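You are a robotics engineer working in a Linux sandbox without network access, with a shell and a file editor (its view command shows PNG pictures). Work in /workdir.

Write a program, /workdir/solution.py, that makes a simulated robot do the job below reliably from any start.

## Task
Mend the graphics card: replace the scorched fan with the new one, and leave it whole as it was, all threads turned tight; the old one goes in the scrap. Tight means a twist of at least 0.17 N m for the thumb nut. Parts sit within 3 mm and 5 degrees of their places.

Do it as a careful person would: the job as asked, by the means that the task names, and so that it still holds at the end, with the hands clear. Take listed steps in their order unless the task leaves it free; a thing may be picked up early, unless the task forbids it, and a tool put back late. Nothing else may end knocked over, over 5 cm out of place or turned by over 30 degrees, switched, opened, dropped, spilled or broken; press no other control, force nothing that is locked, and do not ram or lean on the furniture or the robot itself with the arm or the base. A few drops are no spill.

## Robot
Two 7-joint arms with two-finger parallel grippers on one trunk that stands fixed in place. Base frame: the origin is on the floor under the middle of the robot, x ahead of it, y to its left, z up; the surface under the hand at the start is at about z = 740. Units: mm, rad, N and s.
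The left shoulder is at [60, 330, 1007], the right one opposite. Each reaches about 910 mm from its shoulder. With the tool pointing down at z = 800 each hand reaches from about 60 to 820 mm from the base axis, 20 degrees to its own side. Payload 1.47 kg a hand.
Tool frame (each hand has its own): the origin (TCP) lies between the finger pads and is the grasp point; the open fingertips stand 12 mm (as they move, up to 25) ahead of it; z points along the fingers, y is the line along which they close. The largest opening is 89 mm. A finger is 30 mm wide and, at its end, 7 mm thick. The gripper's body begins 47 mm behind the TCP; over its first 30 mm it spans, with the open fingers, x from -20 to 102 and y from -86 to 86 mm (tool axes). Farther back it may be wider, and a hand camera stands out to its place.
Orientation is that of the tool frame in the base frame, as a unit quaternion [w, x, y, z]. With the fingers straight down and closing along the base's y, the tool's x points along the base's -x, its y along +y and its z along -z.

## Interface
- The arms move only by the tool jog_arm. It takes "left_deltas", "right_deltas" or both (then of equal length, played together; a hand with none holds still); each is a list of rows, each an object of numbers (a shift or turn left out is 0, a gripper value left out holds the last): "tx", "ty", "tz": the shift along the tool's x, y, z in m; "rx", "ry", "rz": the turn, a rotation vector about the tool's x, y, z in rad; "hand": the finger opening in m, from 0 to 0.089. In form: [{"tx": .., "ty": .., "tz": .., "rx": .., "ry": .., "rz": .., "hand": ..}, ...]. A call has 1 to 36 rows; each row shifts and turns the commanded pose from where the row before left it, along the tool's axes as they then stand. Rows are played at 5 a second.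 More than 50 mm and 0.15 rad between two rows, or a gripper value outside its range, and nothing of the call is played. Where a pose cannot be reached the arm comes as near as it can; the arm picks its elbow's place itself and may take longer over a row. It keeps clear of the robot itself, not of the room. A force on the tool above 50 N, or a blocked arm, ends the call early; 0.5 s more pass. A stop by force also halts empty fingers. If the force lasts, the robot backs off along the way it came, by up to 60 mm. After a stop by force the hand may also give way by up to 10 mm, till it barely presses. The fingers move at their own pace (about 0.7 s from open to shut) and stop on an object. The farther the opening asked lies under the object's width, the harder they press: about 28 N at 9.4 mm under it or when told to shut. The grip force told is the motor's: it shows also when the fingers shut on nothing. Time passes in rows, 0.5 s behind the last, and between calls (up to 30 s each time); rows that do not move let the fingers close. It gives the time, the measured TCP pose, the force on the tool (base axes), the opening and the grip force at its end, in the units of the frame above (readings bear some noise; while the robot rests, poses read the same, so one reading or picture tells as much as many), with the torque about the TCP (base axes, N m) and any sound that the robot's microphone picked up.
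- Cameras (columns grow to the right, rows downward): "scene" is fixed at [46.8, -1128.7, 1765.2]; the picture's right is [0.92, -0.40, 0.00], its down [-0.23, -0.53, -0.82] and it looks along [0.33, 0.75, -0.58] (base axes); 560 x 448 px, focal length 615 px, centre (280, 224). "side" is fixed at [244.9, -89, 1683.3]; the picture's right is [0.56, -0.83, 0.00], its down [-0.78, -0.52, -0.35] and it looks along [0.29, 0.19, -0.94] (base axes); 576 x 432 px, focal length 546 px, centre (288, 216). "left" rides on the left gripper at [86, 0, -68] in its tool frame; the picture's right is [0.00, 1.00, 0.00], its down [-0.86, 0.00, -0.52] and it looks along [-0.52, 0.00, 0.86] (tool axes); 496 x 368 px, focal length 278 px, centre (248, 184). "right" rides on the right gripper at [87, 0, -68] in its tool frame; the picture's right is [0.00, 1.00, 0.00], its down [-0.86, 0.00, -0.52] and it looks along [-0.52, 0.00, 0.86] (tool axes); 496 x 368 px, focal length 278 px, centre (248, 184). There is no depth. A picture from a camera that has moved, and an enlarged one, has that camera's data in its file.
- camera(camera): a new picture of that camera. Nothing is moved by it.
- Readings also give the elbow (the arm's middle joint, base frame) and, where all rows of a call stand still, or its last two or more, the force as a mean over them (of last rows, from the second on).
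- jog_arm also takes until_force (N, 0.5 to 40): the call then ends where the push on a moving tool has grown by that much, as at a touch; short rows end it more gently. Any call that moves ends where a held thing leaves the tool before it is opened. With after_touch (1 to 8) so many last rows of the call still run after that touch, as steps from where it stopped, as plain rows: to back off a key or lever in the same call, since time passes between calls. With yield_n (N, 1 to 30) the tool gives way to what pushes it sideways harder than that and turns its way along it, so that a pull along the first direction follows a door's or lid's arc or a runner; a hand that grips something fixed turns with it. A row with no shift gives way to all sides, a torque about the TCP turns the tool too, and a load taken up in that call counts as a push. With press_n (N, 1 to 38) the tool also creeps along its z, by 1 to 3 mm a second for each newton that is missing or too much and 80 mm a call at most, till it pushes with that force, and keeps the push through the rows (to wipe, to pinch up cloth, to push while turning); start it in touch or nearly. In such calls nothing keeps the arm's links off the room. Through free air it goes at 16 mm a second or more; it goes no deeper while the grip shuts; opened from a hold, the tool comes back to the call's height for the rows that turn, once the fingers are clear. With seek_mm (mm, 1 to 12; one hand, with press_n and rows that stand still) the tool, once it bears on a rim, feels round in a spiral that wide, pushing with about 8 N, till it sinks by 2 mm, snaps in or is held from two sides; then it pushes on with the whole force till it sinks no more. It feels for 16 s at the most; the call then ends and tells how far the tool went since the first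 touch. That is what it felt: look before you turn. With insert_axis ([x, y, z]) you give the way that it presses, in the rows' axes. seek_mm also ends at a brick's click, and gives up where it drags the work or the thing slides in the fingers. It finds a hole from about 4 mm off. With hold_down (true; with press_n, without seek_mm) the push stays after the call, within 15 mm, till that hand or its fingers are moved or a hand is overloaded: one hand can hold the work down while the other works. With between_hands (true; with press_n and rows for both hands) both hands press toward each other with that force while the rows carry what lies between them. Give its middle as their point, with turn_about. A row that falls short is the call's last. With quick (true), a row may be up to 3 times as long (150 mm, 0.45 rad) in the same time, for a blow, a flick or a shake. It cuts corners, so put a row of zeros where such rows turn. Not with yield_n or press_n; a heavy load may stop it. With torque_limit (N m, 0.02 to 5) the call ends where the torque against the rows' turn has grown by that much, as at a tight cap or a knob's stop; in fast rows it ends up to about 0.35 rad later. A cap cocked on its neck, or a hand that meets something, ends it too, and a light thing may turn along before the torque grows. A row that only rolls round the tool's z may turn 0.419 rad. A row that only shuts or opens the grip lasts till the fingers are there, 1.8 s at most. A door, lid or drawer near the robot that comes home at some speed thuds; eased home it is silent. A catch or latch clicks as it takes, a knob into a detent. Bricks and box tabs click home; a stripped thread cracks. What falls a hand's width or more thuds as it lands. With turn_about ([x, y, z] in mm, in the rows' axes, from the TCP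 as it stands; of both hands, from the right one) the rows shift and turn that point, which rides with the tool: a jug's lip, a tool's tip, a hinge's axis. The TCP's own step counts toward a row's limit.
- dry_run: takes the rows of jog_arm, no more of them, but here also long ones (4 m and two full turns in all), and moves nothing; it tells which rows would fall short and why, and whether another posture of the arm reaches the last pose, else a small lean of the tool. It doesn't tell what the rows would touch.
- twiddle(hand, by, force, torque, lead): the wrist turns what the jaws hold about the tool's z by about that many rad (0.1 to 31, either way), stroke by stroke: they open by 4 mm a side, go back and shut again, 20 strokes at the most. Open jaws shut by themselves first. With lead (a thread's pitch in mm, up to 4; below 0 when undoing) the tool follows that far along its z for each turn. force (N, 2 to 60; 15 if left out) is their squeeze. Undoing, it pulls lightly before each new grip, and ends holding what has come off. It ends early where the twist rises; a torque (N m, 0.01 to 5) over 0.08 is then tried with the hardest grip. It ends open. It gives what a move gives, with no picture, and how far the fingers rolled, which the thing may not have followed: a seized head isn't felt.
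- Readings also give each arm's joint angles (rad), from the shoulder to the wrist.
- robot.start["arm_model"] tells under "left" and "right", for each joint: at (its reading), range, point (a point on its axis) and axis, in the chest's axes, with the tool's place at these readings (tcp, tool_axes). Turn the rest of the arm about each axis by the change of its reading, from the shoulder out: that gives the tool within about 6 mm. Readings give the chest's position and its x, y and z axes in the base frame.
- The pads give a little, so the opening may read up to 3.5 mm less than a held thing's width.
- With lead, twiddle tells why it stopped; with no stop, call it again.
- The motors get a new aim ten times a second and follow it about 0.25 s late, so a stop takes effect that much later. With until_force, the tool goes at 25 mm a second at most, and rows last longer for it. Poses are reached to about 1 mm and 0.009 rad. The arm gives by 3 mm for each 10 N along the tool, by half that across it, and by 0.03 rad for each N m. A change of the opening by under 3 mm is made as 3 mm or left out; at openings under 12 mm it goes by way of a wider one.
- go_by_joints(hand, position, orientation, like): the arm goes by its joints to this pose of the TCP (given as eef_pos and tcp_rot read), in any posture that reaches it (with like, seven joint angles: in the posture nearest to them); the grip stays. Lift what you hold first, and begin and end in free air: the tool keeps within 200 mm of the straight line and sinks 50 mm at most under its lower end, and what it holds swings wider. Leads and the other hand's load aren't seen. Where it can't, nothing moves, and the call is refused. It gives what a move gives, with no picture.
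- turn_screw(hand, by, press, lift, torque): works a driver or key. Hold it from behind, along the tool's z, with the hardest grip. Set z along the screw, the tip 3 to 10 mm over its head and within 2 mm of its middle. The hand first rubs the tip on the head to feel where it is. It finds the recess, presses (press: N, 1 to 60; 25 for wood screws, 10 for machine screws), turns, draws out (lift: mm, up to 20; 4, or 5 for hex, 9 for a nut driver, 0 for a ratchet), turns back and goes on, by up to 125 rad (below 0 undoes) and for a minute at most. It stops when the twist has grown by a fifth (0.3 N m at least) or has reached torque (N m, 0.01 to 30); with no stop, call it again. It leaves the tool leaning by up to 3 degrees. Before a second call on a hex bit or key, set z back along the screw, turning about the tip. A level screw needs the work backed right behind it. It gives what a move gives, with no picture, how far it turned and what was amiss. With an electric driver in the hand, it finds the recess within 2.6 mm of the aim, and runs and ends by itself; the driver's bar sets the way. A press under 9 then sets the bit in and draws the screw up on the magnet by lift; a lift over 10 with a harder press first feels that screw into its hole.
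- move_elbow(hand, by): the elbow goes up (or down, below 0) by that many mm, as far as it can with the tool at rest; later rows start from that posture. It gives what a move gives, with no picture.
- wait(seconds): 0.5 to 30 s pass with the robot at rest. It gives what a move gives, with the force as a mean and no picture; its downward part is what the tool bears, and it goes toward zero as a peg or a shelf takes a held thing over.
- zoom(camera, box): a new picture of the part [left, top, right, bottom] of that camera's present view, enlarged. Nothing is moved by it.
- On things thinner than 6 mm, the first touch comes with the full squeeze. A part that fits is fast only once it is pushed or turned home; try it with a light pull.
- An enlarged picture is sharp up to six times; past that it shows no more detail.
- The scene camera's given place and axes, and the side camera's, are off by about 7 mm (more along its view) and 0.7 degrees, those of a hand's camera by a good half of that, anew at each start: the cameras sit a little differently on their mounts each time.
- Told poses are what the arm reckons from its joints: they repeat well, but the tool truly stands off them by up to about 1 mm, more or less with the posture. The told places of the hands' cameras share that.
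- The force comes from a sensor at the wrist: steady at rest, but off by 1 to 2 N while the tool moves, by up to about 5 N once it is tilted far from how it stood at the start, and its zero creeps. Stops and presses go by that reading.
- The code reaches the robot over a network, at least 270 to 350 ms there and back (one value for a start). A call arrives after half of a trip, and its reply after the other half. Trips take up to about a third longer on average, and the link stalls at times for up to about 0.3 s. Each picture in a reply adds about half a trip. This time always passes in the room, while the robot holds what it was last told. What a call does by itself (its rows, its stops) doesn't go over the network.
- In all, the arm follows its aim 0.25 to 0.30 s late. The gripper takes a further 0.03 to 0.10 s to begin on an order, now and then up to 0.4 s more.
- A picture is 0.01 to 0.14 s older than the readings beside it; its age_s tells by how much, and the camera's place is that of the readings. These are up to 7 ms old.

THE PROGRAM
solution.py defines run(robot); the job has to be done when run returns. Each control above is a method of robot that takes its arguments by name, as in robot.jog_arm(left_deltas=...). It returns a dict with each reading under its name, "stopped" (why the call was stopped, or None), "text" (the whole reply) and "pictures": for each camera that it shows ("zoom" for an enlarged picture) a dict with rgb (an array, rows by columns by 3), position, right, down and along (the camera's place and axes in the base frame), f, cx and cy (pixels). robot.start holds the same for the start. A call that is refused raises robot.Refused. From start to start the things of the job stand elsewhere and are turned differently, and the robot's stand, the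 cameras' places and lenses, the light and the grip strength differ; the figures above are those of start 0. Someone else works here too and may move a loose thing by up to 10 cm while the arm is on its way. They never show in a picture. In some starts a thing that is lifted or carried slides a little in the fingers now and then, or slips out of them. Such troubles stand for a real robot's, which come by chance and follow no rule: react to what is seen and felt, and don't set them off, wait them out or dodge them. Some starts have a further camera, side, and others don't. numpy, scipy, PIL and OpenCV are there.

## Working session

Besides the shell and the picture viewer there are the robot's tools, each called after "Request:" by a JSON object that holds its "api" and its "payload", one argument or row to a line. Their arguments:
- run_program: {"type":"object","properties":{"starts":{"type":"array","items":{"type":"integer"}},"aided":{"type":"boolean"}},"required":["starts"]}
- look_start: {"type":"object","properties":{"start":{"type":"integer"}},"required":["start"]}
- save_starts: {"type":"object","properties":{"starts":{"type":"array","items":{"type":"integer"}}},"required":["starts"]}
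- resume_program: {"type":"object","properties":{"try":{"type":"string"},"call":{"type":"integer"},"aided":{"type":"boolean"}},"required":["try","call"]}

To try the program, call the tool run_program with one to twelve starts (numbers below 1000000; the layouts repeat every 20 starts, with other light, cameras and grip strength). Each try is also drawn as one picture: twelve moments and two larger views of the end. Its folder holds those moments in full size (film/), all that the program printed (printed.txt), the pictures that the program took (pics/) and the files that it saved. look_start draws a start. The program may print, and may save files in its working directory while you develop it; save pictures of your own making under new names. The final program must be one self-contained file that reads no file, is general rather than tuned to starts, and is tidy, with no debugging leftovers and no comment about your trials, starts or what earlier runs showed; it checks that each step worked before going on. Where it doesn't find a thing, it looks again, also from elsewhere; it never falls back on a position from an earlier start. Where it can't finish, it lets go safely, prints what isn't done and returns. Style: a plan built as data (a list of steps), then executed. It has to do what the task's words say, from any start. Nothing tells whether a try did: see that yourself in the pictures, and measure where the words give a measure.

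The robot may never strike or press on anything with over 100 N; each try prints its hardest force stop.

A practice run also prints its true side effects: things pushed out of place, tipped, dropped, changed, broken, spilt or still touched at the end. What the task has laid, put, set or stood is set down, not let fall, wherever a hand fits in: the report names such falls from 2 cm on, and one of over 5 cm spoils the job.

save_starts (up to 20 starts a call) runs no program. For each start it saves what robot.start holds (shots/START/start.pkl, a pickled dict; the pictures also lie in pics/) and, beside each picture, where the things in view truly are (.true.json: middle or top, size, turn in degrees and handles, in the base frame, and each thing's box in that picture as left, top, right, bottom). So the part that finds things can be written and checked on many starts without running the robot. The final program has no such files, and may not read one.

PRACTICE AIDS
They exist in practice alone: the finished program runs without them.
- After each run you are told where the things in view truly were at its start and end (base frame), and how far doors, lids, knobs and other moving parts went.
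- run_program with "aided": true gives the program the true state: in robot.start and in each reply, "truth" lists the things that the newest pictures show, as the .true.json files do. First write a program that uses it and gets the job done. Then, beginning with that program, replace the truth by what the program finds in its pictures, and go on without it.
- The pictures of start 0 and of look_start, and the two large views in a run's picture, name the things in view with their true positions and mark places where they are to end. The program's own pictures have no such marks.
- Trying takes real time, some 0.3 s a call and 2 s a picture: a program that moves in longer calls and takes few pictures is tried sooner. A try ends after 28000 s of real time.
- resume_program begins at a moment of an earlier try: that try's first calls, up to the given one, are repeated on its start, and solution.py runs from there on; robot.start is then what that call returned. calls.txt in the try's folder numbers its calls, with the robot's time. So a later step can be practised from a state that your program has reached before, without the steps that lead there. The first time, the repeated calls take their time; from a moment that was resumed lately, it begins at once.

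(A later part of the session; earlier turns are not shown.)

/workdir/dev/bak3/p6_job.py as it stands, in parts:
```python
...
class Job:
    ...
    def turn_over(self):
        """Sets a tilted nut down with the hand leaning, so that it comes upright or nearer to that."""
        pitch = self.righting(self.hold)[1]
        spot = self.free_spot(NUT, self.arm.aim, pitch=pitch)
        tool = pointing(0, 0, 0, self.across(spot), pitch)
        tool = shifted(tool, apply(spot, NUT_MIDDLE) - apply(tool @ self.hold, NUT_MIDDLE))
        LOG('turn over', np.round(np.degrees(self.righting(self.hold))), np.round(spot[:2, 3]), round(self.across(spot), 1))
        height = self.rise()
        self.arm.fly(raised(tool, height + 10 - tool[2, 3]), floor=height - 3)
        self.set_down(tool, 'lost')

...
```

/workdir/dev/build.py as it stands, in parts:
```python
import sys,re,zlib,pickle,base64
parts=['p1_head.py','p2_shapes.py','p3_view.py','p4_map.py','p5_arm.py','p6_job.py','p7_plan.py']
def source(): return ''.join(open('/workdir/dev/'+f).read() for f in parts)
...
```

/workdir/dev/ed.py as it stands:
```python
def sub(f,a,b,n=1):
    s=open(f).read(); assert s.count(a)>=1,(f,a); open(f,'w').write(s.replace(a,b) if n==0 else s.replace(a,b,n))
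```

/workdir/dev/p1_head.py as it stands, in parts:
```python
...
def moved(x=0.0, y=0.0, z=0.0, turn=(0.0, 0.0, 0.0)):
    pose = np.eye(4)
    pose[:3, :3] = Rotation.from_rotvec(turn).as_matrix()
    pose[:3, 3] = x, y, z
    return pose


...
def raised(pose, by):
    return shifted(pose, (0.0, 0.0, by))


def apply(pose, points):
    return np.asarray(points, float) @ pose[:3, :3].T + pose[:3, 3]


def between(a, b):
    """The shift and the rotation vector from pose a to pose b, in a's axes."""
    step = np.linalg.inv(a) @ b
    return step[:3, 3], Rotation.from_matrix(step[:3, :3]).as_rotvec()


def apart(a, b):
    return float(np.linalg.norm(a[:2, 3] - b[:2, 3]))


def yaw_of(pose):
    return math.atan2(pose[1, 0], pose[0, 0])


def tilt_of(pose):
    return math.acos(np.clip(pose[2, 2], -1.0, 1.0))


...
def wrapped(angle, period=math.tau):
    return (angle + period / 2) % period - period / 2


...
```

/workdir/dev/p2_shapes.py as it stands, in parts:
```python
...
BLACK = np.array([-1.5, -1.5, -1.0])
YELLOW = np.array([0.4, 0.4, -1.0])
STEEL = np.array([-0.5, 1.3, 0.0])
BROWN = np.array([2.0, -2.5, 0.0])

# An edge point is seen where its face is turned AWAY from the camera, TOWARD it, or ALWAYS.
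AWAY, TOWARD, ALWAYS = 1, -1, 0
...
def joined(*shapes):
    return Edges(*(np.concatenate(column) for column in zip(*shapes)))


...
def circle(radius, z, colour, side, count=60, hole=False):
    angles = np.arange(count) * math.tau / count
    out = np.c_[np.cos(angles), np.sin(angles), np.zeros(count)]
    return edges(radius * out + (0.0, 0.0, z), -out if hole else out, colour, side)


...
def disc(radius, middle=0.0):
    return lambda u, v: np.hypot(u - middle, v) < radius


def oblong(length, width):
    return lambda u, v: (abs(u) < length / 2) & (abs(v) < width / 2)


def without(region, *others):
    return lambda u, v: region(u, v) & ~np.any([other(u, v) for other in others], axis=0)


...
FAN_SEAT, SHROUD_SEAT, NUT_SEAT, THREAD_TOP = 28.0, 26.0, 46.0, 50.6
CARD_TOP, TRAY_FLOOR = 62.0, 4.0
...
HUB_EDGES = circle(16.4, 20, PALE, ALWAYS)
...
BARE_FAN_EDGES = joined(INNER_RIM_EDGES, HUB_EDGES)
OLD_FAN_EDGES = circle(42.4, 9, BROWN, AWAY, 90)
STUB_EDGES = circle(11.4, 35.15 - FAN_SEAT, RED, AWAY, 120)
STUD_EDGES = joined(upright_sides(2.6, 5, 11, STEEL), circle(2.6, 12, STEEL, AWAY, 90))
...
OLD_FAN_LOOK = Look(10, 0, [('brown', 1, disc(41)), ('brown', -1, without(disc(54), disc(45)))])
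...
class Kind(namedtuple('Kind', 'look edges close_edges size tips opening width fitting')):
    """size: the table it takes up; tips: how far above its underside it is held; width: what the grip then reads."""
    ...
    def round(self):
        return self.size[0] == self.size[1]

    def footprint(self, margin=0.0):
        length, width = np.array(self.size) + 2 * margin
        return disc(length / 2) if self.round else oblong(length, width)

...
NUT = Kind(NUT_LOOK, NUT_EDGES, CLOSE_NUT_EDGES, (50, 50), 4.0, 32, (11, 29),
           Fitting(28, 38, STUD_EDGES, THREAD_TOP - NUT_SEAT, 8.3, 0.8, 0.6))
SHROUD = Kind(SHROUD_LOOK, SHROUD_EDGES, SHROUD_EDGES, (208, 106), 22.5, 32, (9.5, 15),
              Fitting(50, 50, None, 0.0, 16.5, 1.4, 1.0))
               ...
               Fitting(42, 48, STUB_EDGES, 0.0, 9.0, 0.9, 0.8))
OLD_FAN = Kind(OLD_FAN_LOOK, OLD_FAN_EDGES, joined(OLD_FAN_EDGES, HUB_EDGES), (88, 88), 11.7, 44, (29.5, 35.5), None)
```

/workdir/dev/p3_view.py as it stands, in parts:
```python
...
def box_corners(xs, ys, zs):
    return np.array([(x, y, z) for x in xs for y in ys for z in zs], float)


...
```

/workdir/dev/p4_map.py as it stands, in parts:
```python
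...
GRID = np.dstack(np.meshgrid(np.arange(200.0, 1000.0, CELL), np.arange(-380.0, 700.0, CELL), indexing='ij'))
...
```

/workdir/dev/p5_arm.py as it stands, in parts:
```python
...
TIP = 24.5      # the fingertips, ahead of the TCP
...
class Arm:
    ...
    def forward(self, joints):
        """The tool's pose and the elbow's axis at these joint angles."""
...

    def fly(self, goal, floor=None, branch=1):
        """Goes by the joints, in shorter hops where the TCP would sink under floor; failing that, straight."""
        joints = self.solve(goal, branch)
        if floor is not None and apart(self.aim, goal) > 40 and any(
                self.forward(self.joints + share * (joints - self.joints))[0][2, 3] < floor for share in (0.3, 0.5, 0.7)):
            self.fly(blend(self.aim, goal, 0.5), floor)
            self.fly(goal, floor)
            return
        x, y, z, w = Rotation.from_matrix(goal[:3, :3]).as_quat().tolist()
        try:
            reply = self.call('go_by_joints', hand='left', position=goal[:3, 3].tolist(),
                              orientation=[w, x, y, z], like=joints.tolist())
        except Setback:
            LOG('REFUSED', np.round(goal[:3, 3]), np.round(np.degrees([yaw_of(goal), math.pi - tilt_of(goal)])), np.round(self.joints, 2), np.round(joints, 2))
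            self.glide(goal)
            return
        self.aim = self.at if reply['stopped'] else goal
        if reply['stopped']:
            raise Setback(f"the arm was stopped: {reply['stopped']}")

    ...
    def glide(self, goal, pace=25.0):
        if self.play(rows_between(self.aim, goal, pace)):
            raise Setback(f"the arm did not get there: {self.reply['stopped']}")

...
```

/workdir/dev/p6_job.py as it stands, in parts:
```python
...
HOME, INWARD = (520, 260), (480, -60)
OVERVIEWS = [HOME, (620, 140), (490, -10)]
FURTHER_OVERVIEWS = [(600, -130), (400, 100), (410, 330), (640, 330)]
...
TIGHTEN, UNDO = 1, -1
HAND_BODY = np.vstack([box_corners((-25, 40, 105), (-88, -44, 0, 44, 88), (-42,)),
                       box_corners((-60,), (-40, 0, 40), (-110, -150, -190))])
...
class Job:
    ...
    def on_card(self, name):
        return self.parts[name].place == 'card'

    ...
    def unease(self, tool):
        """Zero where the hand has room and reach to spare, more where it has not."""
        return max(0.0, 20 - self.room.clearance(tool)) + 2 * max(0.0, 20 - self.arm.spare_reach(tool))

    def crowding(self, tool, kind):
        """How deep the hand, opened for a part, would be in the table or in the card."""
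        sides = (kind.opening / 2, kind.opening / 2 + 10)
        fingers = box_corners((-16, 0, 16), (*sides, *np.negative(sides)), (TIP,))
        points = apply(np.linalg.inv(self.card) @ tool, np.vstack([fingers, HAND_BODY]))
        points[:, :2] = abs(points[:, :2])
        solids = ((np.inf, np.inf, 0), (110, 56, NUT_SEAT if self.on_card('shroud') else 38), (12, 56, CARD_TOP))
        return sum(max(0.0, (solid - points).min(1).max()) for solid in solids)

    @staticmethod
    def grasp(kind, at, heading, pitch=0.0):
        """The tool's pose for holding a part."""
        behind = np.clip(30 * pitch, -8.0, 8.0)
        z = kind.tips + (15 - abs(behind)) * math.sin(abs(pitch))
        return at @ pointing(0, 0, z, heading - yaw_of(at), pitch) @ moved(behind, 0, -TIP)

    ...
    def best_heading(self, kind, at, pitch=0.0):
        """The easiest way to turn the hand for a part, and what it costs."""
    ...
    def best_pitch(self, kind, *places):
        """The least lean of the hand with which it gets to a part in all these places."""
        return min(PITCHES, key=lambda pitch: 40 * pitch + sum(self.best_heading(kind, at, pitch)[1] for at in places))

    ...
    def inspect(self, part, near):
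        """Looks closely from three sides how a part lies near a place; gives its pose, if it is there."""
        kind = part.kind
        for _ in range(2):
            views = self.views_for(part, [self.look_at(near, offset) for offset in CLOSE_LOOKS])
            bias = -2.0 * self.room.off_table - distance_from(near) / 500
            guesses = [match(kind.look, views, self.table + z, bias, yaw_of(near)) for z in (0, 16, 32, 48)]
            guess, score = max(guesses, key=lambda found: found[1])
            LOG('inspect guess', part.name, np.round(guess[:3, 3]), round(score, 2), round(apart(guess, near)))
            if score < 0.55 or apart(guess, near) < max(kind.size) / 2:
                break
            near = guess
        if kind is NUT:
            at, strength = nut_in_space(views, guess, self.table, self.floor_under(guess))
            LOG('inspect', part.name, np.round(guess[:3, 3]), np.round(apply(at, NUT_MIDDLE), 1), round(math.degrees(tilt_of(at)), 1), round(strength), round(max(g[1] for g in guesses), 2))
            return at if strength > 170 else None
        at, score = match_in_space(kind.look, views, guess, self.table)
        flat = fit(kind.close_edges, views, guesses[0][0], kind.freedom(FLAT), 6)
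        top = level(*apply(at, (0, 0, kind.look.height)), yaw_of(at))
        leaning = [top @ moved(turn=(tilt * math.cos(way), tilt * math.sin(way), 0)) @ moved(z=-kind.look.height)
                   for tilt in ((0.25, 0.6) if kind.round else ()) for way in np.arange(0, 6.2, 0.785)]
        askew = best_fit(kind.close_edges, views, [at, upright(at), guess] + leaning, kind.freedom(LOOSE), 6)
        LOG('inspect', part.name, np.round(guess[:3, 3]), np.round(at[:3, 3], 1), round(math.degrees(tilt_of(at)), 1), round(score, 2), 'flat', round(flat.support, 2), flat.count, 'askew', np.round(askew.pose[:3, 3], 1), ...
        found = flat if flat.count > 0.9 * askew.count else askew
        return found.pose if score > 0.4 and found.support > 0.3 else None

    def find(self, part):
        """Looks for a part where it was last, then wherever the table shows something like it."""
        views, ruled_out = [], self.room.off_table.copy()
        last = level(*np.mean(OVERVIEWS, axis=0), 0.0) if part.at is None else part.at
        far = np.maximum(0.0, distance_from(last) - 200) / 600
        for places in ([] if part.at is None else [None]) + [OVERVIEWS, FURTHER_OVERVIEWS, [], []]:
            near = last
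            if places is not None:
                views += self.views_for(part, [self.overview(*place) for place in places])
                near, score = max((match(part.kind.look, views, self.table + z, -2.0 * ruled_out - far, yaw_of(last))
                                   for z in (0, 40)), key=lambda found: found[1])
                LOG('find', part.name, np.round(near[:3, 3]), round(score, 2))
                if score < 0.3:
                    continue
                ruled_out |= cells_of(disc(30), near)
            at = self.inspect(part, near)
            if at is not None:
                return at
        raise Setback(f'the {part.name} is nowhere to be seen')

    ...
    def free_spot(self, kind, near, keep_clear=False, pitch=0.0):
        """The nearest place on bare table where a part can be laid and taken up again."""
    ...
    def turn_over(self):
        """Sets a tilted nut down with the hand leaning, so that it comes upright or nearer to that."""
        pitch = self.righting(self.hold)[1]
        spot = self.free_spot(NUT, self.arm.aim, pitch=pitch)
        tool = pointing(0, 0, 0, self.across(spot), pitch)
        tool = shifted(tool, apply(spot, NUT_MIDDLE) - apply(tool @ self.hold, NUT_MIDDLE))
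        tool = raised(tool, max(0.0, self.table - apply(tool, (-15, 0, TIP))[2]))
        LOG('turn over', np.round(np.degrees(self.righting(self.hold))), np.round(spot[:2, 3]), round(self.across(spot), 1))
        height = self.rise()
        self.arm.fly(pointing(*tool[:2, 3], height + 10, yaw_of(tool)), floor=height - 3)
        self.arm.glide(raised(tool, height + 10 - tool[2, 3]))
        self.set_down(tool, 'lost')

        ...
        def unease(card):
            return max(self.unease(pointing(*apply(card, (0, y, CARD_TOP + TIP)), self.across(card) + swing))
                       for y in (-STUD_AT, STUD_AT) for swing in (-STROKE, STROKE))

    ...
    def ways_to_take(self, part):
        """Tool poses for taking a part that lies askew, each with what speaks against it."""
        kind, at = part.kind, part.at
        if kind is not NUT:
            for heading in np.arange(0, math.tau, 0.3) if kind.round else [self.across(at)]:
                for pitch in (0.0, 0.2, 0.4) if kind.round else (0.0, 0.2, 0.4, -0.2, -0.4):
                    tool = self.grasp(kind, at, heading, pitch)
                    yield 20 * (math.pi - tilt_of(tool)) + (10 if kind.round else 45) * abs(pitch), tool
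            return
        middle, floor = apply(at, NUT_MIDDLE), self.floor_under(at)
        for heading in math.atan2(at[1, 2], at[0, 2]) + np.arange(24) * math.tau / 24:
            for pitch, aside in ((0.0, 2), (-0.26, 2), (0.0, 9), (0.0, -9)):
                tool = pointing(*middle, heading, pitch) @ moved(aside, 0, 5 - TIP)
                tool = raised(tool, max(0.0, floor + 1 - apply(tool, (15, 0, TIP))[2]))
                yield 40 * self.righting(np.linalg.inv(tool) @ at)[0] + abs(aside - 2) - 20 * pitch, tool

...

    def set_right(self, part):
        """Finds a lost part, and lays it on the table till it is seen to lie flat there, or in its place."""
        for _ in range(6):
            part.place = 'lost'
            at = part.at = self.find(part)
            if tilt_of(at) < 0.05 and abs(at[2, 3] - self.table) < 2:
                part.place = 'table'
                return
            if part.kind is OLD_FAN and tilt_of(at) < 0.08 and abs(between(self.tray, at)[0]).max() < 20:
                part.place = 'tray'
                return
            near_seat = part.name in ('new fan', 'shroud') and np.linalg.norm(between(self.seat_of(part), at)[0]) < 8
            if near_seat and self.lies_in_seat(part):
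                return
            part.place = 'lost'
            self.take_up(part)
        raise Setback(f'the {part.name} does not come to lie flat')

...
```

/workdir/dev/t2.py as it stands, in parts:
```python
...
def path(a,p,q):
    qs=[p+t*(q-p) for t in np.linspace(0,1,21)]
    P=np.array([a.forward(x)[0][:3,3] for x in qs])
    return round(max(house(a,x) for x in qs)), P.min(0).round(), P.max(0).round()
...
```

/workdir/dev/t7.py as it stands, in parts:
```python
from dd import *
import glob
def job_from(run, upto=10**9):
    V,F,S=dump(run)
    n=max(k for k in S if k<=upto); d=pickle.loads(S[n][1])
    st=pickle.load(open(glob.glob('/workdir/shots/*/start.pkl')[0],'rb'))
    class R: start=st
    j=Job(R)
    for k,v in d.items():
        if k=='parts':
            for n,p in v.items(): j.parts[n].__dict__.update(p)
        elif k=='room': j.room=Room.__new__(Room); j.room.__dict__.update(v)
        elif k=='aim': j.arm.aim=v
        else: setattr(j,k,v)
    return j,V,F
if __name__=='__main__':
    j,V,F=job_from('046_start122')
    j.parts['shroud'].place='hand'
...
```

```bash
cd /workdir/dev && mkdir -p bak4 && cp p*.py bak4/ && cat > /tmp/e1.py <<'EOF'
from ed import sub
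sub('p2_shapes.py', "OLD_FAN = Kind(OLD_FAN_LOOK, OLD_FAN_EDGES, joined(OLD_FAN_EDGES, HUB_EDGES), (88, 88)", "OLD_FAN = Kind(OLD_FAN_LOOK, BARE_FAN_EDGES, BARE_FAN_EDGES, (88, 88)")
sub('p2_shapes.py', "OLD_FAN_EDGES = circle(42.4, 9, BROWN, AWAY, 90)\n", "")
sub('p2_shapes.py', "BROWN = np.array([2.0, -2.5, 0.0])\n", "")
sub('p2_shapes.py', "YELLOW = np.array([0.4, 0.4, -1.0])\n", "")
sub('p6_job.py', '''    def crowding(self, tool, kind):
        """How deep the hand, opened for a part, would be in the table or in the card."""
        sides = (kind.opening / 2, kind.opening / 2 + 10)
        fingers = box_corners((-16, 0, 16), (*sides, *np.negative(sides)), (TIP,))
        points = apply(np.linalg.inv(self.card) @ tool, np.vstack([fingers, HAND_BODY]))
        points[:, :2] = abs(points[:, :2])
        solids = ((np.inf, np.inf, 0), (110, 56, NUT_SEAT if self.on_card('shroud') else 38), (12, 56, CARD_TOP))
        return sum(max(0.0, (solid - points).min(1).max()) for solid in solids)
''', '''    def solids(self, besides):
        """The pose, outline and height of the table and of each thing on it, besides one kind of part."""
        yield self.card, disc(np.inf), 0.0
        yield self.card, oblong(208, 106), NUT_SEAT if self.on_card('shroud') else 38.0
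        yield self.card, oblong(20, 108), CARD_TOP
        yield self.tray, without(oblong(130, 130), oblong(112, 112)), 20.0
        for part in self.parts.values():
            if part.place == 'table' and part.kind is not besides:
                yield part.at, part.kind.footprint(), 20.0

    def crowding(self, tool, kind):
        """How much of the hand, opened for a part, would be in or right beside other things."""
        finger = FINGER + (0, kind.opening / 2, 0)
        points = apply(tool, np.vstack([finger, finger * (1, -1, 1), HAND_BODY]))
        inside = np.zeros(len(points), bool)
        for pose, outline, height in self.solids(kind):
            u, v, z = apply(np.linalg.inv(pose), points).T
            inside |= outline(u, v) & (z < height)
        return inside[:-len(HAND_BODY)].sum() / 3 + 3 * inside[-len(HAND_BODY):].sum()
''')
sub('p6_job.py', "HAND_BODY = np.vstack(", """FINGER = np.vstack([box_corners((-18, -15, -7, 0, 7, 15, 18), sides, heights)
                    for sides, heights in (((0, 4, 8, 12), (TIP, 16)), ((3, 10, 17), (6, -14)))])
HAND_BODY = np.vstack(""")
sub('p6_job.py', "np.arange(24) * math.tau / 24", "np.arange(48) * math.tau / 48")
sub('p6_job.py', "strength > 170", "strength > 135")
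sub('p6_job.py', "        self.arm.glide(raised(tool, height + 10 - tool[2, 3]))\n", "        self.arm.fly(raised(tool, height + 10 - tool[2, 3]), floor=height - 3)\n")
sub('p6_job.py', "views, ruled_out = [], self.room.off_table.copy()", "views, ruled_out = [], self.room.off_table | (GRID[..., 1] < FARTHEST_RIGHT)")
sub('p6_job.py', "OVERVIEWS = [HOME,", "FARTHEST_RIGHT = -200\nOVERVIEWS = [HOME,")
sub('p5_arm.py', '''        if floor is not None and apart(self.aim, goal) > 40 and any(
                self.forward(self.joints + share * (joints - self.joints))[0][2, 3] < floor for share in (0.3, 0.5, 0.7)):
''', '''        lowest = min(self.forward(self.joints + share * (joints - self.joints))[0][2, 3] for share in (0.3, 0.5, 0.7))
        far = apart(self.aim, goal) > 40 or abs(tilt_of(self.aim) - tilt_of(goal)) > 0.3
        if far and lowest < floor:
''')
sub('p5_arm.py', "def fly(self, goal, floor=None, branch=1):", "def fly(self, goal, floor=0.0, branch=1):")
sub('gym.py', "floor=None", "floor=0.0")
sub('p6_job.py', '''        for _ in range(6):
            part.place = 'lost'
            at = part.at = self.find(part)
            if tilt_of(at) < 0.05 and abs(at[2, 3] - self.table) < 2:
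''', '''        for relaid in range(6):
            part.place = 'lost'
            at = part.at = self.find(part)
            if tilt_of(at) < 0.05 and abs(at[2, 3] - self.table) < 2 and (relaid or not self.hemmed_in(part)):
''')
sub('p6_job.py', '''    def set_right(self, part):
''', '''    def hemmed_in(self, part):
        tool = self.grasp(part.kind, part.at, self.best_heading(part.kind, part.at)[0])
        return part.kind is NUT and self.crowding(tool, NUT) > 0

    def set_right(self, part):
''')
EOF
python3 - <<'EOF'
import sys; sys.path.insert(0,'/workdir/dev')
exec(open('/tmp/e1.py').read())
EOF
grep -n "YELLOW\|BROWN" p*.py; python3 build.py; cat > /tmp/t1.py <<'EOF'
import sys; sys.path.insert(0,'/workdir/dev')
from t7 import *
import time
j,V,F=job_from('047_start122',60)
print({n:(p.place) for n,p in j.parts.items()})
j.parts['near nut'].place='lost'
for off in [(0,-66,0),(0,-70,0),(0,-80,0),(0,-95,0),(116,0,0),(0,66,0),(125,0,0),(30,0,46),(0,-28,46),(20,40,46)]:
    p=j.parts['near nut']; p.at=j.card@moved(*off)
    t=time.time()
    ways=sorted(((d+j.unease(tool)+10*j.crowding(tool,NUT)+abs(yaw_of(tool)),j.crowding(tool,NUT),math.degrees(wrapped(yaw_of(tool)-yaw_of(j.card))),math.degrees(math.pi-tilt_of(tool)),between(tool,p.at)[0][0]) for d,tool in j.ways_to_take(p)))
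    print(off,j.hemmed_in(p),np.round(ways[0],1),np.round(ways[1],1),round(time.time()-t,2))
t=time.time(); print(j.free_spot(NUT,j.card)[:3,3],time.time()-t)
t=time.time(); print(j.free_spot(NUT,j.card,pitch=0.96)[:3,3],time.time()-t)
t=time.time(); print(j.free_spot(SHROUD,j.card)[:3,3],time.time()-t)
t=time.time(); print(j.best_pitch(NUT,j.card,j.card),time.time()-t)
EOF
cd /workdir/dev && python3 /tmp/t1.py
```

```text
built 1646 lines
{'near nut': 'card', 'far nut': 'card', 'shroud': 'card', 'old fan': 'card', 'new fan': 'table'}
(0, -66, 0) True [ 10.4   0.  -84.7   0.   -9. ] [ 10.5   0.  -92.2   0.   -9. ] 0.21
(0, -70, 0) True [ 10.3   0.  -77.2   0.   -9. ] [ 10.4   0.  -84.7   0.   -9. ] 0.22
(0, -80, 0) False [ 0.4  0.  87.8  0.  -2. ] [ 0.5  0.  95.3  0.  -2. ] 0.2
(0, -95, 0) False [ 0.4  0.  87.8  0.  -2. ] [ 0.5  0.  95.3  0.  -2. ] 0.21
(116, 0, 0) True [ 8.8  0.   5.3  0.  -9. ] [ 9.   0.  -2.2  0.  -9. ] 0.2
(0, 66, 0) True [ 14.4   0.  -84.7   0.    9. ] [ 14.5   0.  -92.2   0.    9. ] 0.21
(125, 0, 0) True [ 1.8  0.   5.3  0.  -2. ] [ 2.   0.  -2.2  0.  -2. ] 0.22
(30, 0, 46) True [ 1.8  0.   5.3  0.  -2. ] [ 2.   0.  -2.2  0.  -2. ] 0.2
(0, -28, 46) True [ 0.4  0.  87.8  0.  -2. ] [ 0.5  0.  95.3  0.  -2. ] 0.21
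(20, 40, 46) True [ 8.8  0.   5.3  0.  -9. ] [  13.1    0.  -174.7    0.     9. ] 0.22
[528.  116.  739.9] 0.035425662994384766
[528.  116.  739.9] 0.07473111152648926
[496.  180.  739.9] 0.3770904541015625
0.2 0.09855937957763672
```

```bash
cd /workdir/dev && python3 build.py gym 21 "{'fan':1.5,'shroud':1.2,'nut':0.5}"
```

```text
built 1684 lines
```

Request:
{"api": "run_program", "payload": {
  "starts": [122,124,126,128,130,131,132,133],
  "aided": true
}}

```text
start 122: the program ran to its end; ended at 1364 s after 585 calls; force stops 0; side effects: none; picture: runs/048_start122/film.png
truly, at the start (base frame, mm): graphics card middle [633.0, 116.0, 769.0], turned -87.0 degrees; fan shroud middle [635.0, 116.0, 784.0], turned -87.0 degrees; fan middle [602.0, 348.0, 750.0], turned 166.0 degrees; fan middle [638.0, 69.0, 778.0], turned -87.0 degrees; thumb nut middle [593.0, 114.0, 794.0], turned -87.0 degrees; thumb nut middle [677.0, 118.0, 794.0], turned -87.0 degrees; scorched fan middle [633.0, 163.0, 778.0], turned -87.0 degrees; scrap top [485.0, -19.0, 744.0], turned 86.0 degrees; scrap tray middle [485.0, -19.0, 750.0], turned -94.0 degrees; key switch middle [520.0, -215.0, 748.0], turned -90.0 degrees; key switch middle [570.0, -215.0, 748.0], turned -90.0 degrees; key switch middle [520.0, -265.0, 748.0], turned -90.0 degrees; key switch middle [620.0, -215.0, 748.0], turned -90.0 degrees; key switch middle [570.0, -265.0, 748.0], turned -90.0 degrees; keypad circuit board middle [430.0, -315.0, 763.0], turned -90.0 degrees; key switch middle [620.0, -265.0, 748.0], turned -90.0 degrees
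truly, at the end (base frame, mm): graphics card middle [633.0, 116.0, 769.0], turned -86.0 degrees; fan shroud middle [636.0, 116.0, 784.0], turned -86.0 degrees; fan middle [632.0, 163.0, 778.0], turned 148.0 degrees; fan middle [638.0, 68.0, 778.0], turned -86.0 degrees; thumb nut middle [593.0, 113.0, 794.0], turned -27.0 degrees; thumb nut middle [677.0, 118.0, 794.0], turned 13.0 degrees; scorched fan middle [487.0, -18.0, 754.0], turned 4.0 degrees; scrap top [485.0, -19.0, 744.0], turned 86.0 degrees; keypad circuit board middle [430.0, -315.0, 763.0], turned -90.0 degrees; switch plate middle [430.0, -485.0, 756.0], turned -90.0 degrees; key switch middle [520.0, -265.0, 748.0], turned -90.0 degrees; plate rest middle [430.0, -485.0, 747.0], turned -90.0 degrees; key switch middle [520.0, -215.0, 748.0], turned -90.0 degrees; key switch middle [570.0, -265.0, 748.0], turned -90.0 degrees; macro pad case middle [573.0, -400.0, 750.0], turned -90.0 degrees; key switch middle [570.0, -215.0, 748.0], turned -90.0 degrees
While trying to take off the near thumb nut: dropped.
While trying to take off the shroud: dropped.
While trying to put the scorched fan in the scrap: dropped.
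While trying to put the scorched fan in the scrap: dropped.
While trying to put the scorched fan in the scrap: dropped.
While trying to put the scorched fan in the scrap: dropped.
While trying to put the shroud back: the arm did not get there: stopped in row 6 (left hand): the held thing left the tool; the commanded pose is now the measured one.
Done: the new fan is in, both nuts are tight and the scorched fan is in the scrap.

start 124: the program ran to its end; ended at 1325 s after 562 calls; force stops 0; side effects: none; picture: runs/048_start124/film.png
truly, at the start (base frame, mm): graphics card middle [511.0, 137.0, 769.0], turned -60.0 degrees; fan shroud middle [513.0, 137.0, 784.0], turned -60.0 degrees; fan middle [554.0, 378.0, 750.0], turned 144.0 degrees; fan middle [537.0, 96.0, 778.0], turned -60.0 degrees; thumb nut middle [477.0, 116.0, 794.0], turned -60.0 degrees; thumb nut middle [550.0, 158.0, 794.0], turned -60.0 degrees; scorched fan middle [490.0, 178.0, 778.0], turned -60.0 degrees; scrap top [599.0, -94.0, 744.0], turned 100.0 degrees; scrap tray middle [599.0, -94.0, 750.0], turned -80.0 degrees; key switch middle [520.0, -215.0, 748.0], turned -90.0 degrees; key switch middle [570.0, -215.0, 748.0], turned -90.0 degrees; key switch middle [520.0, -265.0, 748.0], turned -90.0 degrees; key switch middle [620.0, -215.0, 748.0], turned -90.0 degrees; key switch middle [570.0, -265.0, 748.0], turned -90.0 degrees; keypad circuit board middle [430.0, -315.0, 763.0], turned -90.0 degrees; key switch middle [620.0, -265.0, 748.0], turned -90.0 degrees
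truly, at the end (base frame, mm): graphics card middle [512.0, 137.0, 769.0], turned -59.0 degrees; fan shroud middle [514.0, 137.0, 784.0], turned -59.0 degrees; fan middle [491.0, 177.0, 778.0], turned -176.0 degrees; fan middle [539.0, 96.0, 778.0], turned -60.0 degrees; thumb nut middle [479.0, 116.0, 794.0], turned 40.0 degrees; thumb nut middle [551.0, 159.0, 794.0], turned 42.0 degrees; scorched fan middle [600.0, -94.0, 754.0], turned -21.0 degrees; scrap top [599.0, -94.0, 744.0], turned 100.0 degrees; keypad circuit board middle [430.0, -315.0, 763.0], turned -90.0 degrees; switch plate middle [430.0, -485.0, 756.0], turned -90.0 degrees; key switch middle [520.0, -265.0, 748.0], turned -90.0 degrees; plate rest middle [430.0, -485.0, 747.0], turned -90.0 degrees; key switch middle [520.0, -215.0, 748.0], turned -90.0 degrees; key switch middle [570.0, -265.0, 748.0], turned -90.0 degrees; macro pad case middle [573.0, -400.0, 750.0], turned -90.0 degrees; key switch middle [570.0, -215.0, 748.0], turned -90.0 degrees
While trying to put the scorched fan in the scrap: dropped.
While trying to put the scorched fan in the scrap: dropped.
While trying to put the scorched fan in the scrap: dropped.
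While trying to put the scorched fan in the scrap: dropped.
While trying to fit the new fan: dropped.
While trying to fit the new fan: dropped.
Done: the new fan is in, both nuts are tight and the scorched fan is in the scrap.

start 126: the program ran to its end; ended at 1351 s after 549 calls; force stops 0; side effects: none; picture: runs/048_start126/film.png
truly, at the start (base frame, mm): graphics card middle [418.0, 194.0, 769.0], turned -95.0 degrees; fan shroud middle [420.0, 193.0, 784.0], turned -95.0 degrees; fan middle [570.0, 193.0, 750.0], turned 118.0 degrees; fan middle [416.0, 146.0, 778.0], turned -95.0 degrees; thumb nut middle [378.0, 197.0, 794.0], turned -95.0 degrees; thumb nut middle [462.0, 189.0, 794.0], turned -95.0 degrees; scorched fan middle [425.0, 240.0, 778.0], turned -95.0 degrees; scrap top [490.0, -62.0, 744.0], turned 108.0 degrees; scrap tray middle [490.0, -62.0, 750.0], turned -72.0 degrees; key switch middle [420.0, -215.0, 748.0], turned -90.0 degrees; key switch middle [470.0, -215.0, 748.0], turned -90.0 degrees; key switch middle [520.0, -215.0, 748.0], turned -90.0 degrees; key switch middle [420.0, -265.0, 748.0], turned -90.0 degrees; key switch middle [470.0, -265.0, 748.0], turned -90.0 degrees; key switch middle [520.0, -265.0, 748.0], turned -90.0 degrees; gold knob middle [575.0, -240.0, 748.0], turned -90.0 degrees
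truly, at the end (base frame, mm): graphics card middle [418.0, 196.0, 769.0], turned -96.0 degrees; fan shroud middle [419.0, 196.0, 784.0], turned -96.0 degrees; fan middle [425.0, 242.0, 778.0], turned 108.0 degrees; fan middle [415.0, 148.0, 778.0], turned -97.0 degrees; thumb nut middle [378.0, 199.0, 794.0], turned 6.0 degrees; thumb nut middle [462.0, 191.0, 794.0], turned 9.0 degrees; scorched fan middle [492.0, -63.0, 754.0], turned -121.0 degrees; scrap top [490.0, -62.0, 744.0], turned 108.0 degrees; keypad circuit board middle [330.0, -315.0, 763.0], turned -90.0 degrees; key switch middle [420.0, -265.0, 748.0], turned -90.0 degrees; macro pad case middle [473.0, -400.0, 750.0], turned -90.0 degrees; key switch middle [470.0, -265.0, 748.0], turned -90.0 degrees; key switch middle [420.0, -215.0, 748.0], turned -90.0 degrees; switch plate middle [330.0, -485.0, 756.0], turned -90.0 degrees; leaflet middle [752.0, 175.0, 873.0], turned -90.0 degrees; key switch middle [470.0, -215.0, 748.0], turned -90.0 degrees
While trying to put the scorched fan in the scrap: dropped.
While trying to put the scorched fan in the scrap: dropped.
While trying to put the scorched fan in the scrap: dropped.
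While trying to put the scorched fan in the scrap: dropped.
While trying to put the scorched fan in the scrap: dropped.
While trying to put the scorched fan in the scrap: dropped and caught.
Done: the new fan is in, both nuts are tight and the scorched fan is in the scrap.

start 128: the program ran to its end; ended at 1551 s after 624 calls; force stops 0; side effects: none; picture: runs/048_start128/film.png
truly, at the start (base frame, mm): graphics card middle [706.0, 129.0, 769.0], turned -90.0 degrees; fan shroud middle [708.0, 128.0, 784.0], turned -90.0 degrees; fan middle [556.0, 94.0, 750.0], turned 21.0 degrees; fan middle [708.0, 81.0, 778.0], turned -90.0 degrees; thumb nut middle [666.0, 127.0, 794.0], turned -90.0 degrees; thumb nut middle [750.0, 128.0, 794.0], turned -90.0 degrees; scorched fan middle [707.0, 175.0, 778.0], turned -90.0 degrees; scrap top [597.0, -124.0, 744.0], turned 86.0 degrees; key switch middle [570.0, -215.0, 748.0], turned -90.0 degrees; scrap tray middle [597.0, -124.0, 750.0], turned -94.0 degrees; keypad circuit board middle [480.0, -315.0, 763.0], turned -90.0 degrees; key switch middle [570.0, -265.0, 748.0], turned -90.0 degrees; board rest middle [480.0, -315.0, 747.0], turned -90.0 degrees; key switch middle [620.0, -215.0, 748.0], turned -90.0 degrees; key switch middle [620.0, -265.0, 748.0], turned -90.0 degrees; key switch middle [670.0, -215.0, 748.0], turned -90.0 degrees
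truly, at the end (base frame, mm): graphics card middle [686.0, 133.0, 769.0], turned -88.0 degrees; fan shroud middle [688.0, 133.0, 784.0], turned -88.0 degrees; fan middle [687.0, 179.0, 778.0], turned 6.0 degrees; fan middle [690.0, 85.0, 778.0], turned -88.0 degrees; thumb nut middle [646.0, 131.0, 794.0], turned 13.0 degrees; thumb nut middle [730.0, 134.0, 794.0], turned 11.0 degrees; scorched fan middle [599.0, -123.0, 754.0], turned -113.0 degrees; scrap top [597.0, -124.0, 744.0], turned 86.0 degrees; keypad circuit board middle [480.0, -315.0, 763.0], turned -90.0 degrees; board rest middle [480.0, -315.0, 747.0], turned -90.0 degrees; switch plate middle [480.0, -485.0, 756.0], turned -90.0 degrees; plate rest middle [480.0, -485.0, 747.0], turned -90.0 degrees; key switch middle [570.0, -265.0, 748.0], turned -90.0 degrees; key switch middle [570.0, -215.0, 748.0], turned -90.0 degrees; key switch middle [620.0, -265.0, 748.0], turned -90.0 degrees; macro pad case middle [623.0, -400.0, 750.0], turned -90.0 degrees
While trying to take off the near thumb nut: dropped.
While trying to take off the near thumb nut: dropped.
While trying to take off the near thumb nut: dropped.
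While trying to take off the shroud: dropped.
While trying to fit the new fan: dropped.
While trying to fit the new fan: dropped.
Done: the new fan is in, both nuts are tight and the scorched fan is in the scrap.

start 130: the program ran to its end; ended at 1538 s after 658 calls; force stops 0; side effects: none; picture: runs/048_start130/film.png
truly, at the start (base frame, mm): graphics card middle [708.0, 214.0, 769.0], turned -95.0 degrees; fan shroud middle [710.0, 213.0, 784.0], turned -95.0 degrees; fan middle [517.0, 219.0, 750.0], turned 129.0 degrees; fan middle [706.0, 166.0, 778.0], turned -95.0 degrees; thumb nut middle [668.0, 217.0, 794.0], turned -95.0 degrees; thumb nut middle [751.0, 210.0, 794.0], turned -95.0 degrees; scorched fan middle [714.0, 260.0, 778.0], turned -95.0 degrees; scrap top [541.0, -54.0, 744.0], turned 101.0 degrees; scrap tray middle [541.0, -54.0, 750.0], turned -79.0 degrees; key switch middle [570.0, -165.0, 748.0], turned -90.0 degrees; key switch middle [620.0, -165.0, 748.0], turned -90.0 degrees; key switch middle [570.0, -215.0, 748.0], turned -90.0 degrees; key switch middle [620.0, -215.0, 748.0], turned -90.0 degrees; keypad circuit board middle [480.0, -265.0, 763.0], turned -90.0 degrees; key switch middle [670.0, -165.0, 748.0], turned -90.0 degrees; board rest middle [480.0, -265.0, 747.0], turned -90.0 degrees
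truly, at the end (base frame, mm): graphics card middle [706.0, 213.0, 769.0], turned -95.0 degrees; fan shroud middle [708.0, 213.0, 784.0], turned -95.0 degrees; fan middle [712.0, 260.0, 778.0], turned 137.0 degrees; fan middle [704.0, 166.0, 778.0], turned -95.0 degrees; thumb nut middle [666.0, 216.0, 794.0], turned 8.0 degrees; thumb nut middle [749.0, 209.0, 794.0], turned 119.0 degrees; scorched fan middle [543.0, -55.0, 754.0], turned -128.0 degrees; scrap top [541.0, -54.0, 744.0], turned 101.0 degrees; keypad circuit board middle [480.0, -265.0, 763.0], turned -90.0 degrees; board rest middle [480.0, -265.0, 747.0], turned -90.0 degrees; switch plate middle [480.0, -435.0, 756.0], turned -90.0 degrees; plate rest middle [480.0, -435.0, 747.0], turned -90.0 degrees; key switch middle [570.0, -215.0, 748.0], turned -90.0 degrees; macro pad case middle [623.0, -350.0, 750.0], turned -90.0 degrees; key switch middle [570.0, -165.0, 748.0], turned -90.0 degrees; key switch middle [620.0, -215.0, 748.0], turned -90.0 degrees
While trying to take off the far thumb nut: dropped.
While trying to take off the far thumb nut: the arm was stopped: stopped (left hand): the arm was blocked (forearm on something outside); the commanded pose is now the measured one.
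While trying to take off the shroud: dropped.
While trying to fit the new fan: dropped.
While trying to put the shroud back: the arm did not get there: stopped in row 7 (left hand): the held thing left the tool; the commanded pose is now the measured one.
While trying to put the shroud back: dropped.
While trying to put the shroud back: dropped.
While trying to put the shroud back: dropped.
While trying to put the shroud back: the arm did not get there: stopped in row 7 (left hand): the held thing left the tool; the commanded pose is now the measured one.
Done: the new fan is in, both nuts are tight and the scorched fan is in the scrap.

start 131: the program ran to its end; ended at 1291 s after 528 calls; force stops 0; side effects: none; picture: runs/048_start131/film.png
truly, at the start (base frame, mm): graphics card middle [486.0, 150.0, 769.0], turned -88.0 degrees; fan shroud middle [488.0, 150.0, 784.0], turned -88.0 degrees; fan middle [497.0, 357.0, 750.0], turned -125.0 degrees; fan middle [490.0, 103.0, 778.0], turned -88.0 degrees; thumb nut middle [446.0, 148.0, 794.0], turned -88.0 degrees; thumb nut middle [530.0, 151.0, 794.0], turned -88.0 degrees; scorched fan middle [486.0, 197.0, 778.0], turned -88.0 degrees; scrap top [440.0, -59.0, 744.0], turned 101.0 degrees; scrap tray middle [440.0, -59.0, 750.0], turned -79.0 degrees; key switch middle [470.0, -165.0, 748.0], turned -90.0 degrees; key switch middle [520.0, -165.0, 748.0], turned -90.0 degrees; key switch middle [570.0, -165.0, 748.0], turned -90.0 degrees; key switch middle [470.0, -215.0, 748.0], turned -90.0 degrees; key switch middle [520.0, -215.0, 748.0], turned -90.0 degrees; key switch middle [570.0, -215.0, 748.0], turned -90.0 degrees; gold knob middle [625.0, -190.0, 748.0],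 turned -90.0 degrees
truly, at the end (base frame, mm): graphics card middle [485.0, 152.0, 769.0], turned -87.0 degrees; fan shroud middle [487.0, 152.0, 784.0], turned -87.0 degrees; fan middle [485.0, 199.0, 778.0], turned -49.0 degrees; fan middle [491.0, 105.0, 778.0], turned -87.0 degrees; thumb nut middle [445.0, 149.0, 794.0], turned 13.0 degrees; thumb nut middle [529.0, 154.0, 794.0], turned 17.0 degrees; scorched fan middle [441.0, -60.0, 754.0], turned -119.0 degrees; scrap top [440.0, -59.0, 744.0], turned 101.0 degrees; keypad circuit board middle [380.0, -265.0, 763.0], turned -90.0 degrees; switch plate middle [380.0, -435.0, 756.0], turned -90.0 degrees; board rest middle [380.0, -265.0, 747.0], turned -90.0 degrees; plate rest middle [380.0, -435.0, 747.0], turned -90.0 degrees; macro pad case middle [522.0, -350.0, 750.0], turned -90.0 degrees; key switch middle [470.0, -215.0, 748.0], turned -90.0 degrees; key switch middle [520.0, -215.0, 748.0], turned -90.0 degrees; key switch middle [470.0, -165.0, 748.0], turned -90.0 degrees
While trying to put the scorched fan in the scrap: dropped.
While trying to fit the new fan: dropped.
While trying to fit the new fan: dropped.
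While trying to fit the new fan: dropped.
While trying to fit the new fan: dropped.
While trying to fit the new fan: dropped.
Done: the new fan is in, both nuts are tight and the scorched fan is in the scrap.

start 132: the program ran to its end; ended at 1367 s after 561 calls; force stops 0; side effects: none; picture: runs/048_start132/film.png
truly, at the start (base frame, mm): graphics card middle [569.0, 144.0, 769.0], turned -91.0 degrees; fan shroud middle [571.0, 143.0, 784.0], turned -91.0 degrees; fan middle [407.0, 196.0, 750.0], turned 61.0 degrees; fan middle [570.0, 96.0, 778.0], turned -91.0 degrees; thumb nut middle [529.0, 144.0, 794.0], turned -91.0 degrees; thumb nut middle [613.0, 143.0, 794.0], turned -91.0 degrees; scorched fan middle [572.0, 190.0, 778.0], turned -91.0 degrees; scrap top [395.0, 9.0, 744.0], turned 172.0 degrees; key switch middle [470.0, -215.0, 748.0], turned -90.0 degrees; key switch middle [420.0, -215.0, 748.0], turned -90.0 degrees; scrap tray middle [395.0, 9.0, 750.0], turned -8.0 degrees; key switch middle [520.0, -215.0, 748.0], turned -90.0 degrees; key switch middle [470.0, -265.0, 748.0], turned -90.0 degrees; key switch middle [420.0, -265.0, 748.0], turned -90.0 degrees; key switch middle [520.0, -265.0, 748.0], turned -90.0 degrees; gold knob middle [575.0, -240.0, 748.0], turned -90.0 degrees
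truly, at the end (base frame, mm): graphics card middle [568.0, 145.0, 769.0], turned -90.0 degrees; fan shroud middle [570.0, 144.0, 784.0], turned -89.0 degrees; fan middle [569.0, 191.0, 778.0], turned 78.0 degrees; fan middle [571.0, 97.0, 778.0], turned -89.0 degrees; thumb nut middle [528.0, 144.0, 794.0], turned 15.0 degrees; thumb nut middle [612.0, 144.0, 794.0], turned 10.0 degrees; scorched fan middle [397.0, 9.0, 754.0], turned 63.0 degrees; scrap top [395.0, 9.0, 744.0], turned 172.0 degrees; keypad circuit board middle [330.0, -315.0, 763.0], turned -90.0 degrees; key switch middle [420.0, -265.0, 748.0], turned -90.0 degrees; macro pad case middle [472.0, -400.0, 750.0], turned -90.0 degrees; key switch middle [470.0, -265.0, 748.0], turned -90.0 degrees; key switch middle [420.0, -215.0, 748.0], turned -90.0 degrees; switch plate middle [330.0, -485.0, 756.0], turned -90.0 degrees; key switch middle [470.0, -215.0, 748.0], turned -90.0 degrees; key switch middle [520.0, -265.0, 748.0], turned -90.0 degrees
While trying to put the scorched fan in the scrap: dropped.
While trying to put the scorched fan in the scrap: dropped.
While trying to put the scorched fan in the scrap: dropped.
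While trying to fit the new fan: dropped.
While trying to fit the new fan: the arm did not get there: stopped in row 2 (left hand): the arm was blocked (forearm on something outside); the commanded pose is now the measured one.
While trying to fit the new fan: dropped and caught.
While trying to fit the new fan: dropped.
Done: the new fan is in, both nuts are tight and the scorched fan is in the scrap.

start 133: the program ran to its end; ended at 1258 s after 512 calls; force stops 0; side effects: none; picture: runs/048_start133/film.png
truly, at the start (base frame, mm): graphics card middle [545.0, 125.0, 769.0], turned -109.0 degrees; fan shroud middle [547.0, 123.0, 784.0], turned -109.0 degrees; fan middle [705.0, 91.0, 750.0], turned 173.0 degrees; fan middle [531.0, 79.0, 778.0], turned -109.0 degrees; thumb nut middle [507.0, 137.0, 794.0], turned -109.0 degrees; thumb nut middle [586.0, 109.0, 794.0], turned -109.0 degrees; scorched fan middle [563.0, 167.0, 778.0], turned -109.0 degrees; scrap top [521.0, -88.0, 744.0], turned 86.0 degrees; scrap tray middle [521.0, -88.0, 750.0], turned -94.0 degrees; key switch middle [570.0, -215.0, 748.0], turned -90.0 degrees; keypad circuit board middle [480.0, -315.0, 763.0], turned -90.0 degrees; key switch middle [570.0, -265.0, 748.0], turned -90.0 degrees; key switch middle [620.0, -215.0, 748.0], turned -90.0 degrees; key switch middle [620.0, -265.0, 748.0], turned -90.0 degrees
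truly, at the end (base frame, mm): graphics card middle [544.0, 126.0, 769.0], turned -108.0 degrees; fan shroud middle [544.0, 124.0, 784.0], turned -108.0 degrees; fan middle [560.0, 169.0, 778.0], turned 22.0 degrees; fan middle [531.0, 80.0, 778.0], turned -108.0 degrees; thumb nut middle [505.0, 138.0, 794.0], turned -2.0 degrees; thumb nut middle [585.0, 112.0, 794.0], turned -6.0 degrees; scorched fan middle [524.0, -89.0, 754.0], turned -137.0 degrees; scrap top [521.0, -88.0, 744.0], turned 86.0 degrees; keypad circuit board middle [480.0, -315.0, 763.0], turned -90.0 degrees; switch plate middle [480.0, -485.0, 756.0], turned -90.0 degrees; plate rest middle [480.0, -485.0, 747.0], turned -90.0 degrees; key switch middle [570.0, -265.0, 748.0], turned -90.0 degrees; key switch middle [570.0, -215.0, 748.0], turned -90.0 degrees; key switch middle [620.0, -265.0, 748.0], turned -90.0 degrees; macro pad case middle [622.0, -400.0, 750.0], turned -90.0 degrees; key switch middle [620.0, -215.0, 748.0], turned -90.0 degrees
While trying to take off the shroud: dropped.
While trying to take off the shroud: dropped.
While trying to take off the shroud: dropped.
While trying to take off the shroud: dropped.
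While trying to fit the new fan: dropped.
While trying to fit the new fan: dropped.
Done: the new fan is in, both nuts are tight and the scorched fan is in the scrap.
```

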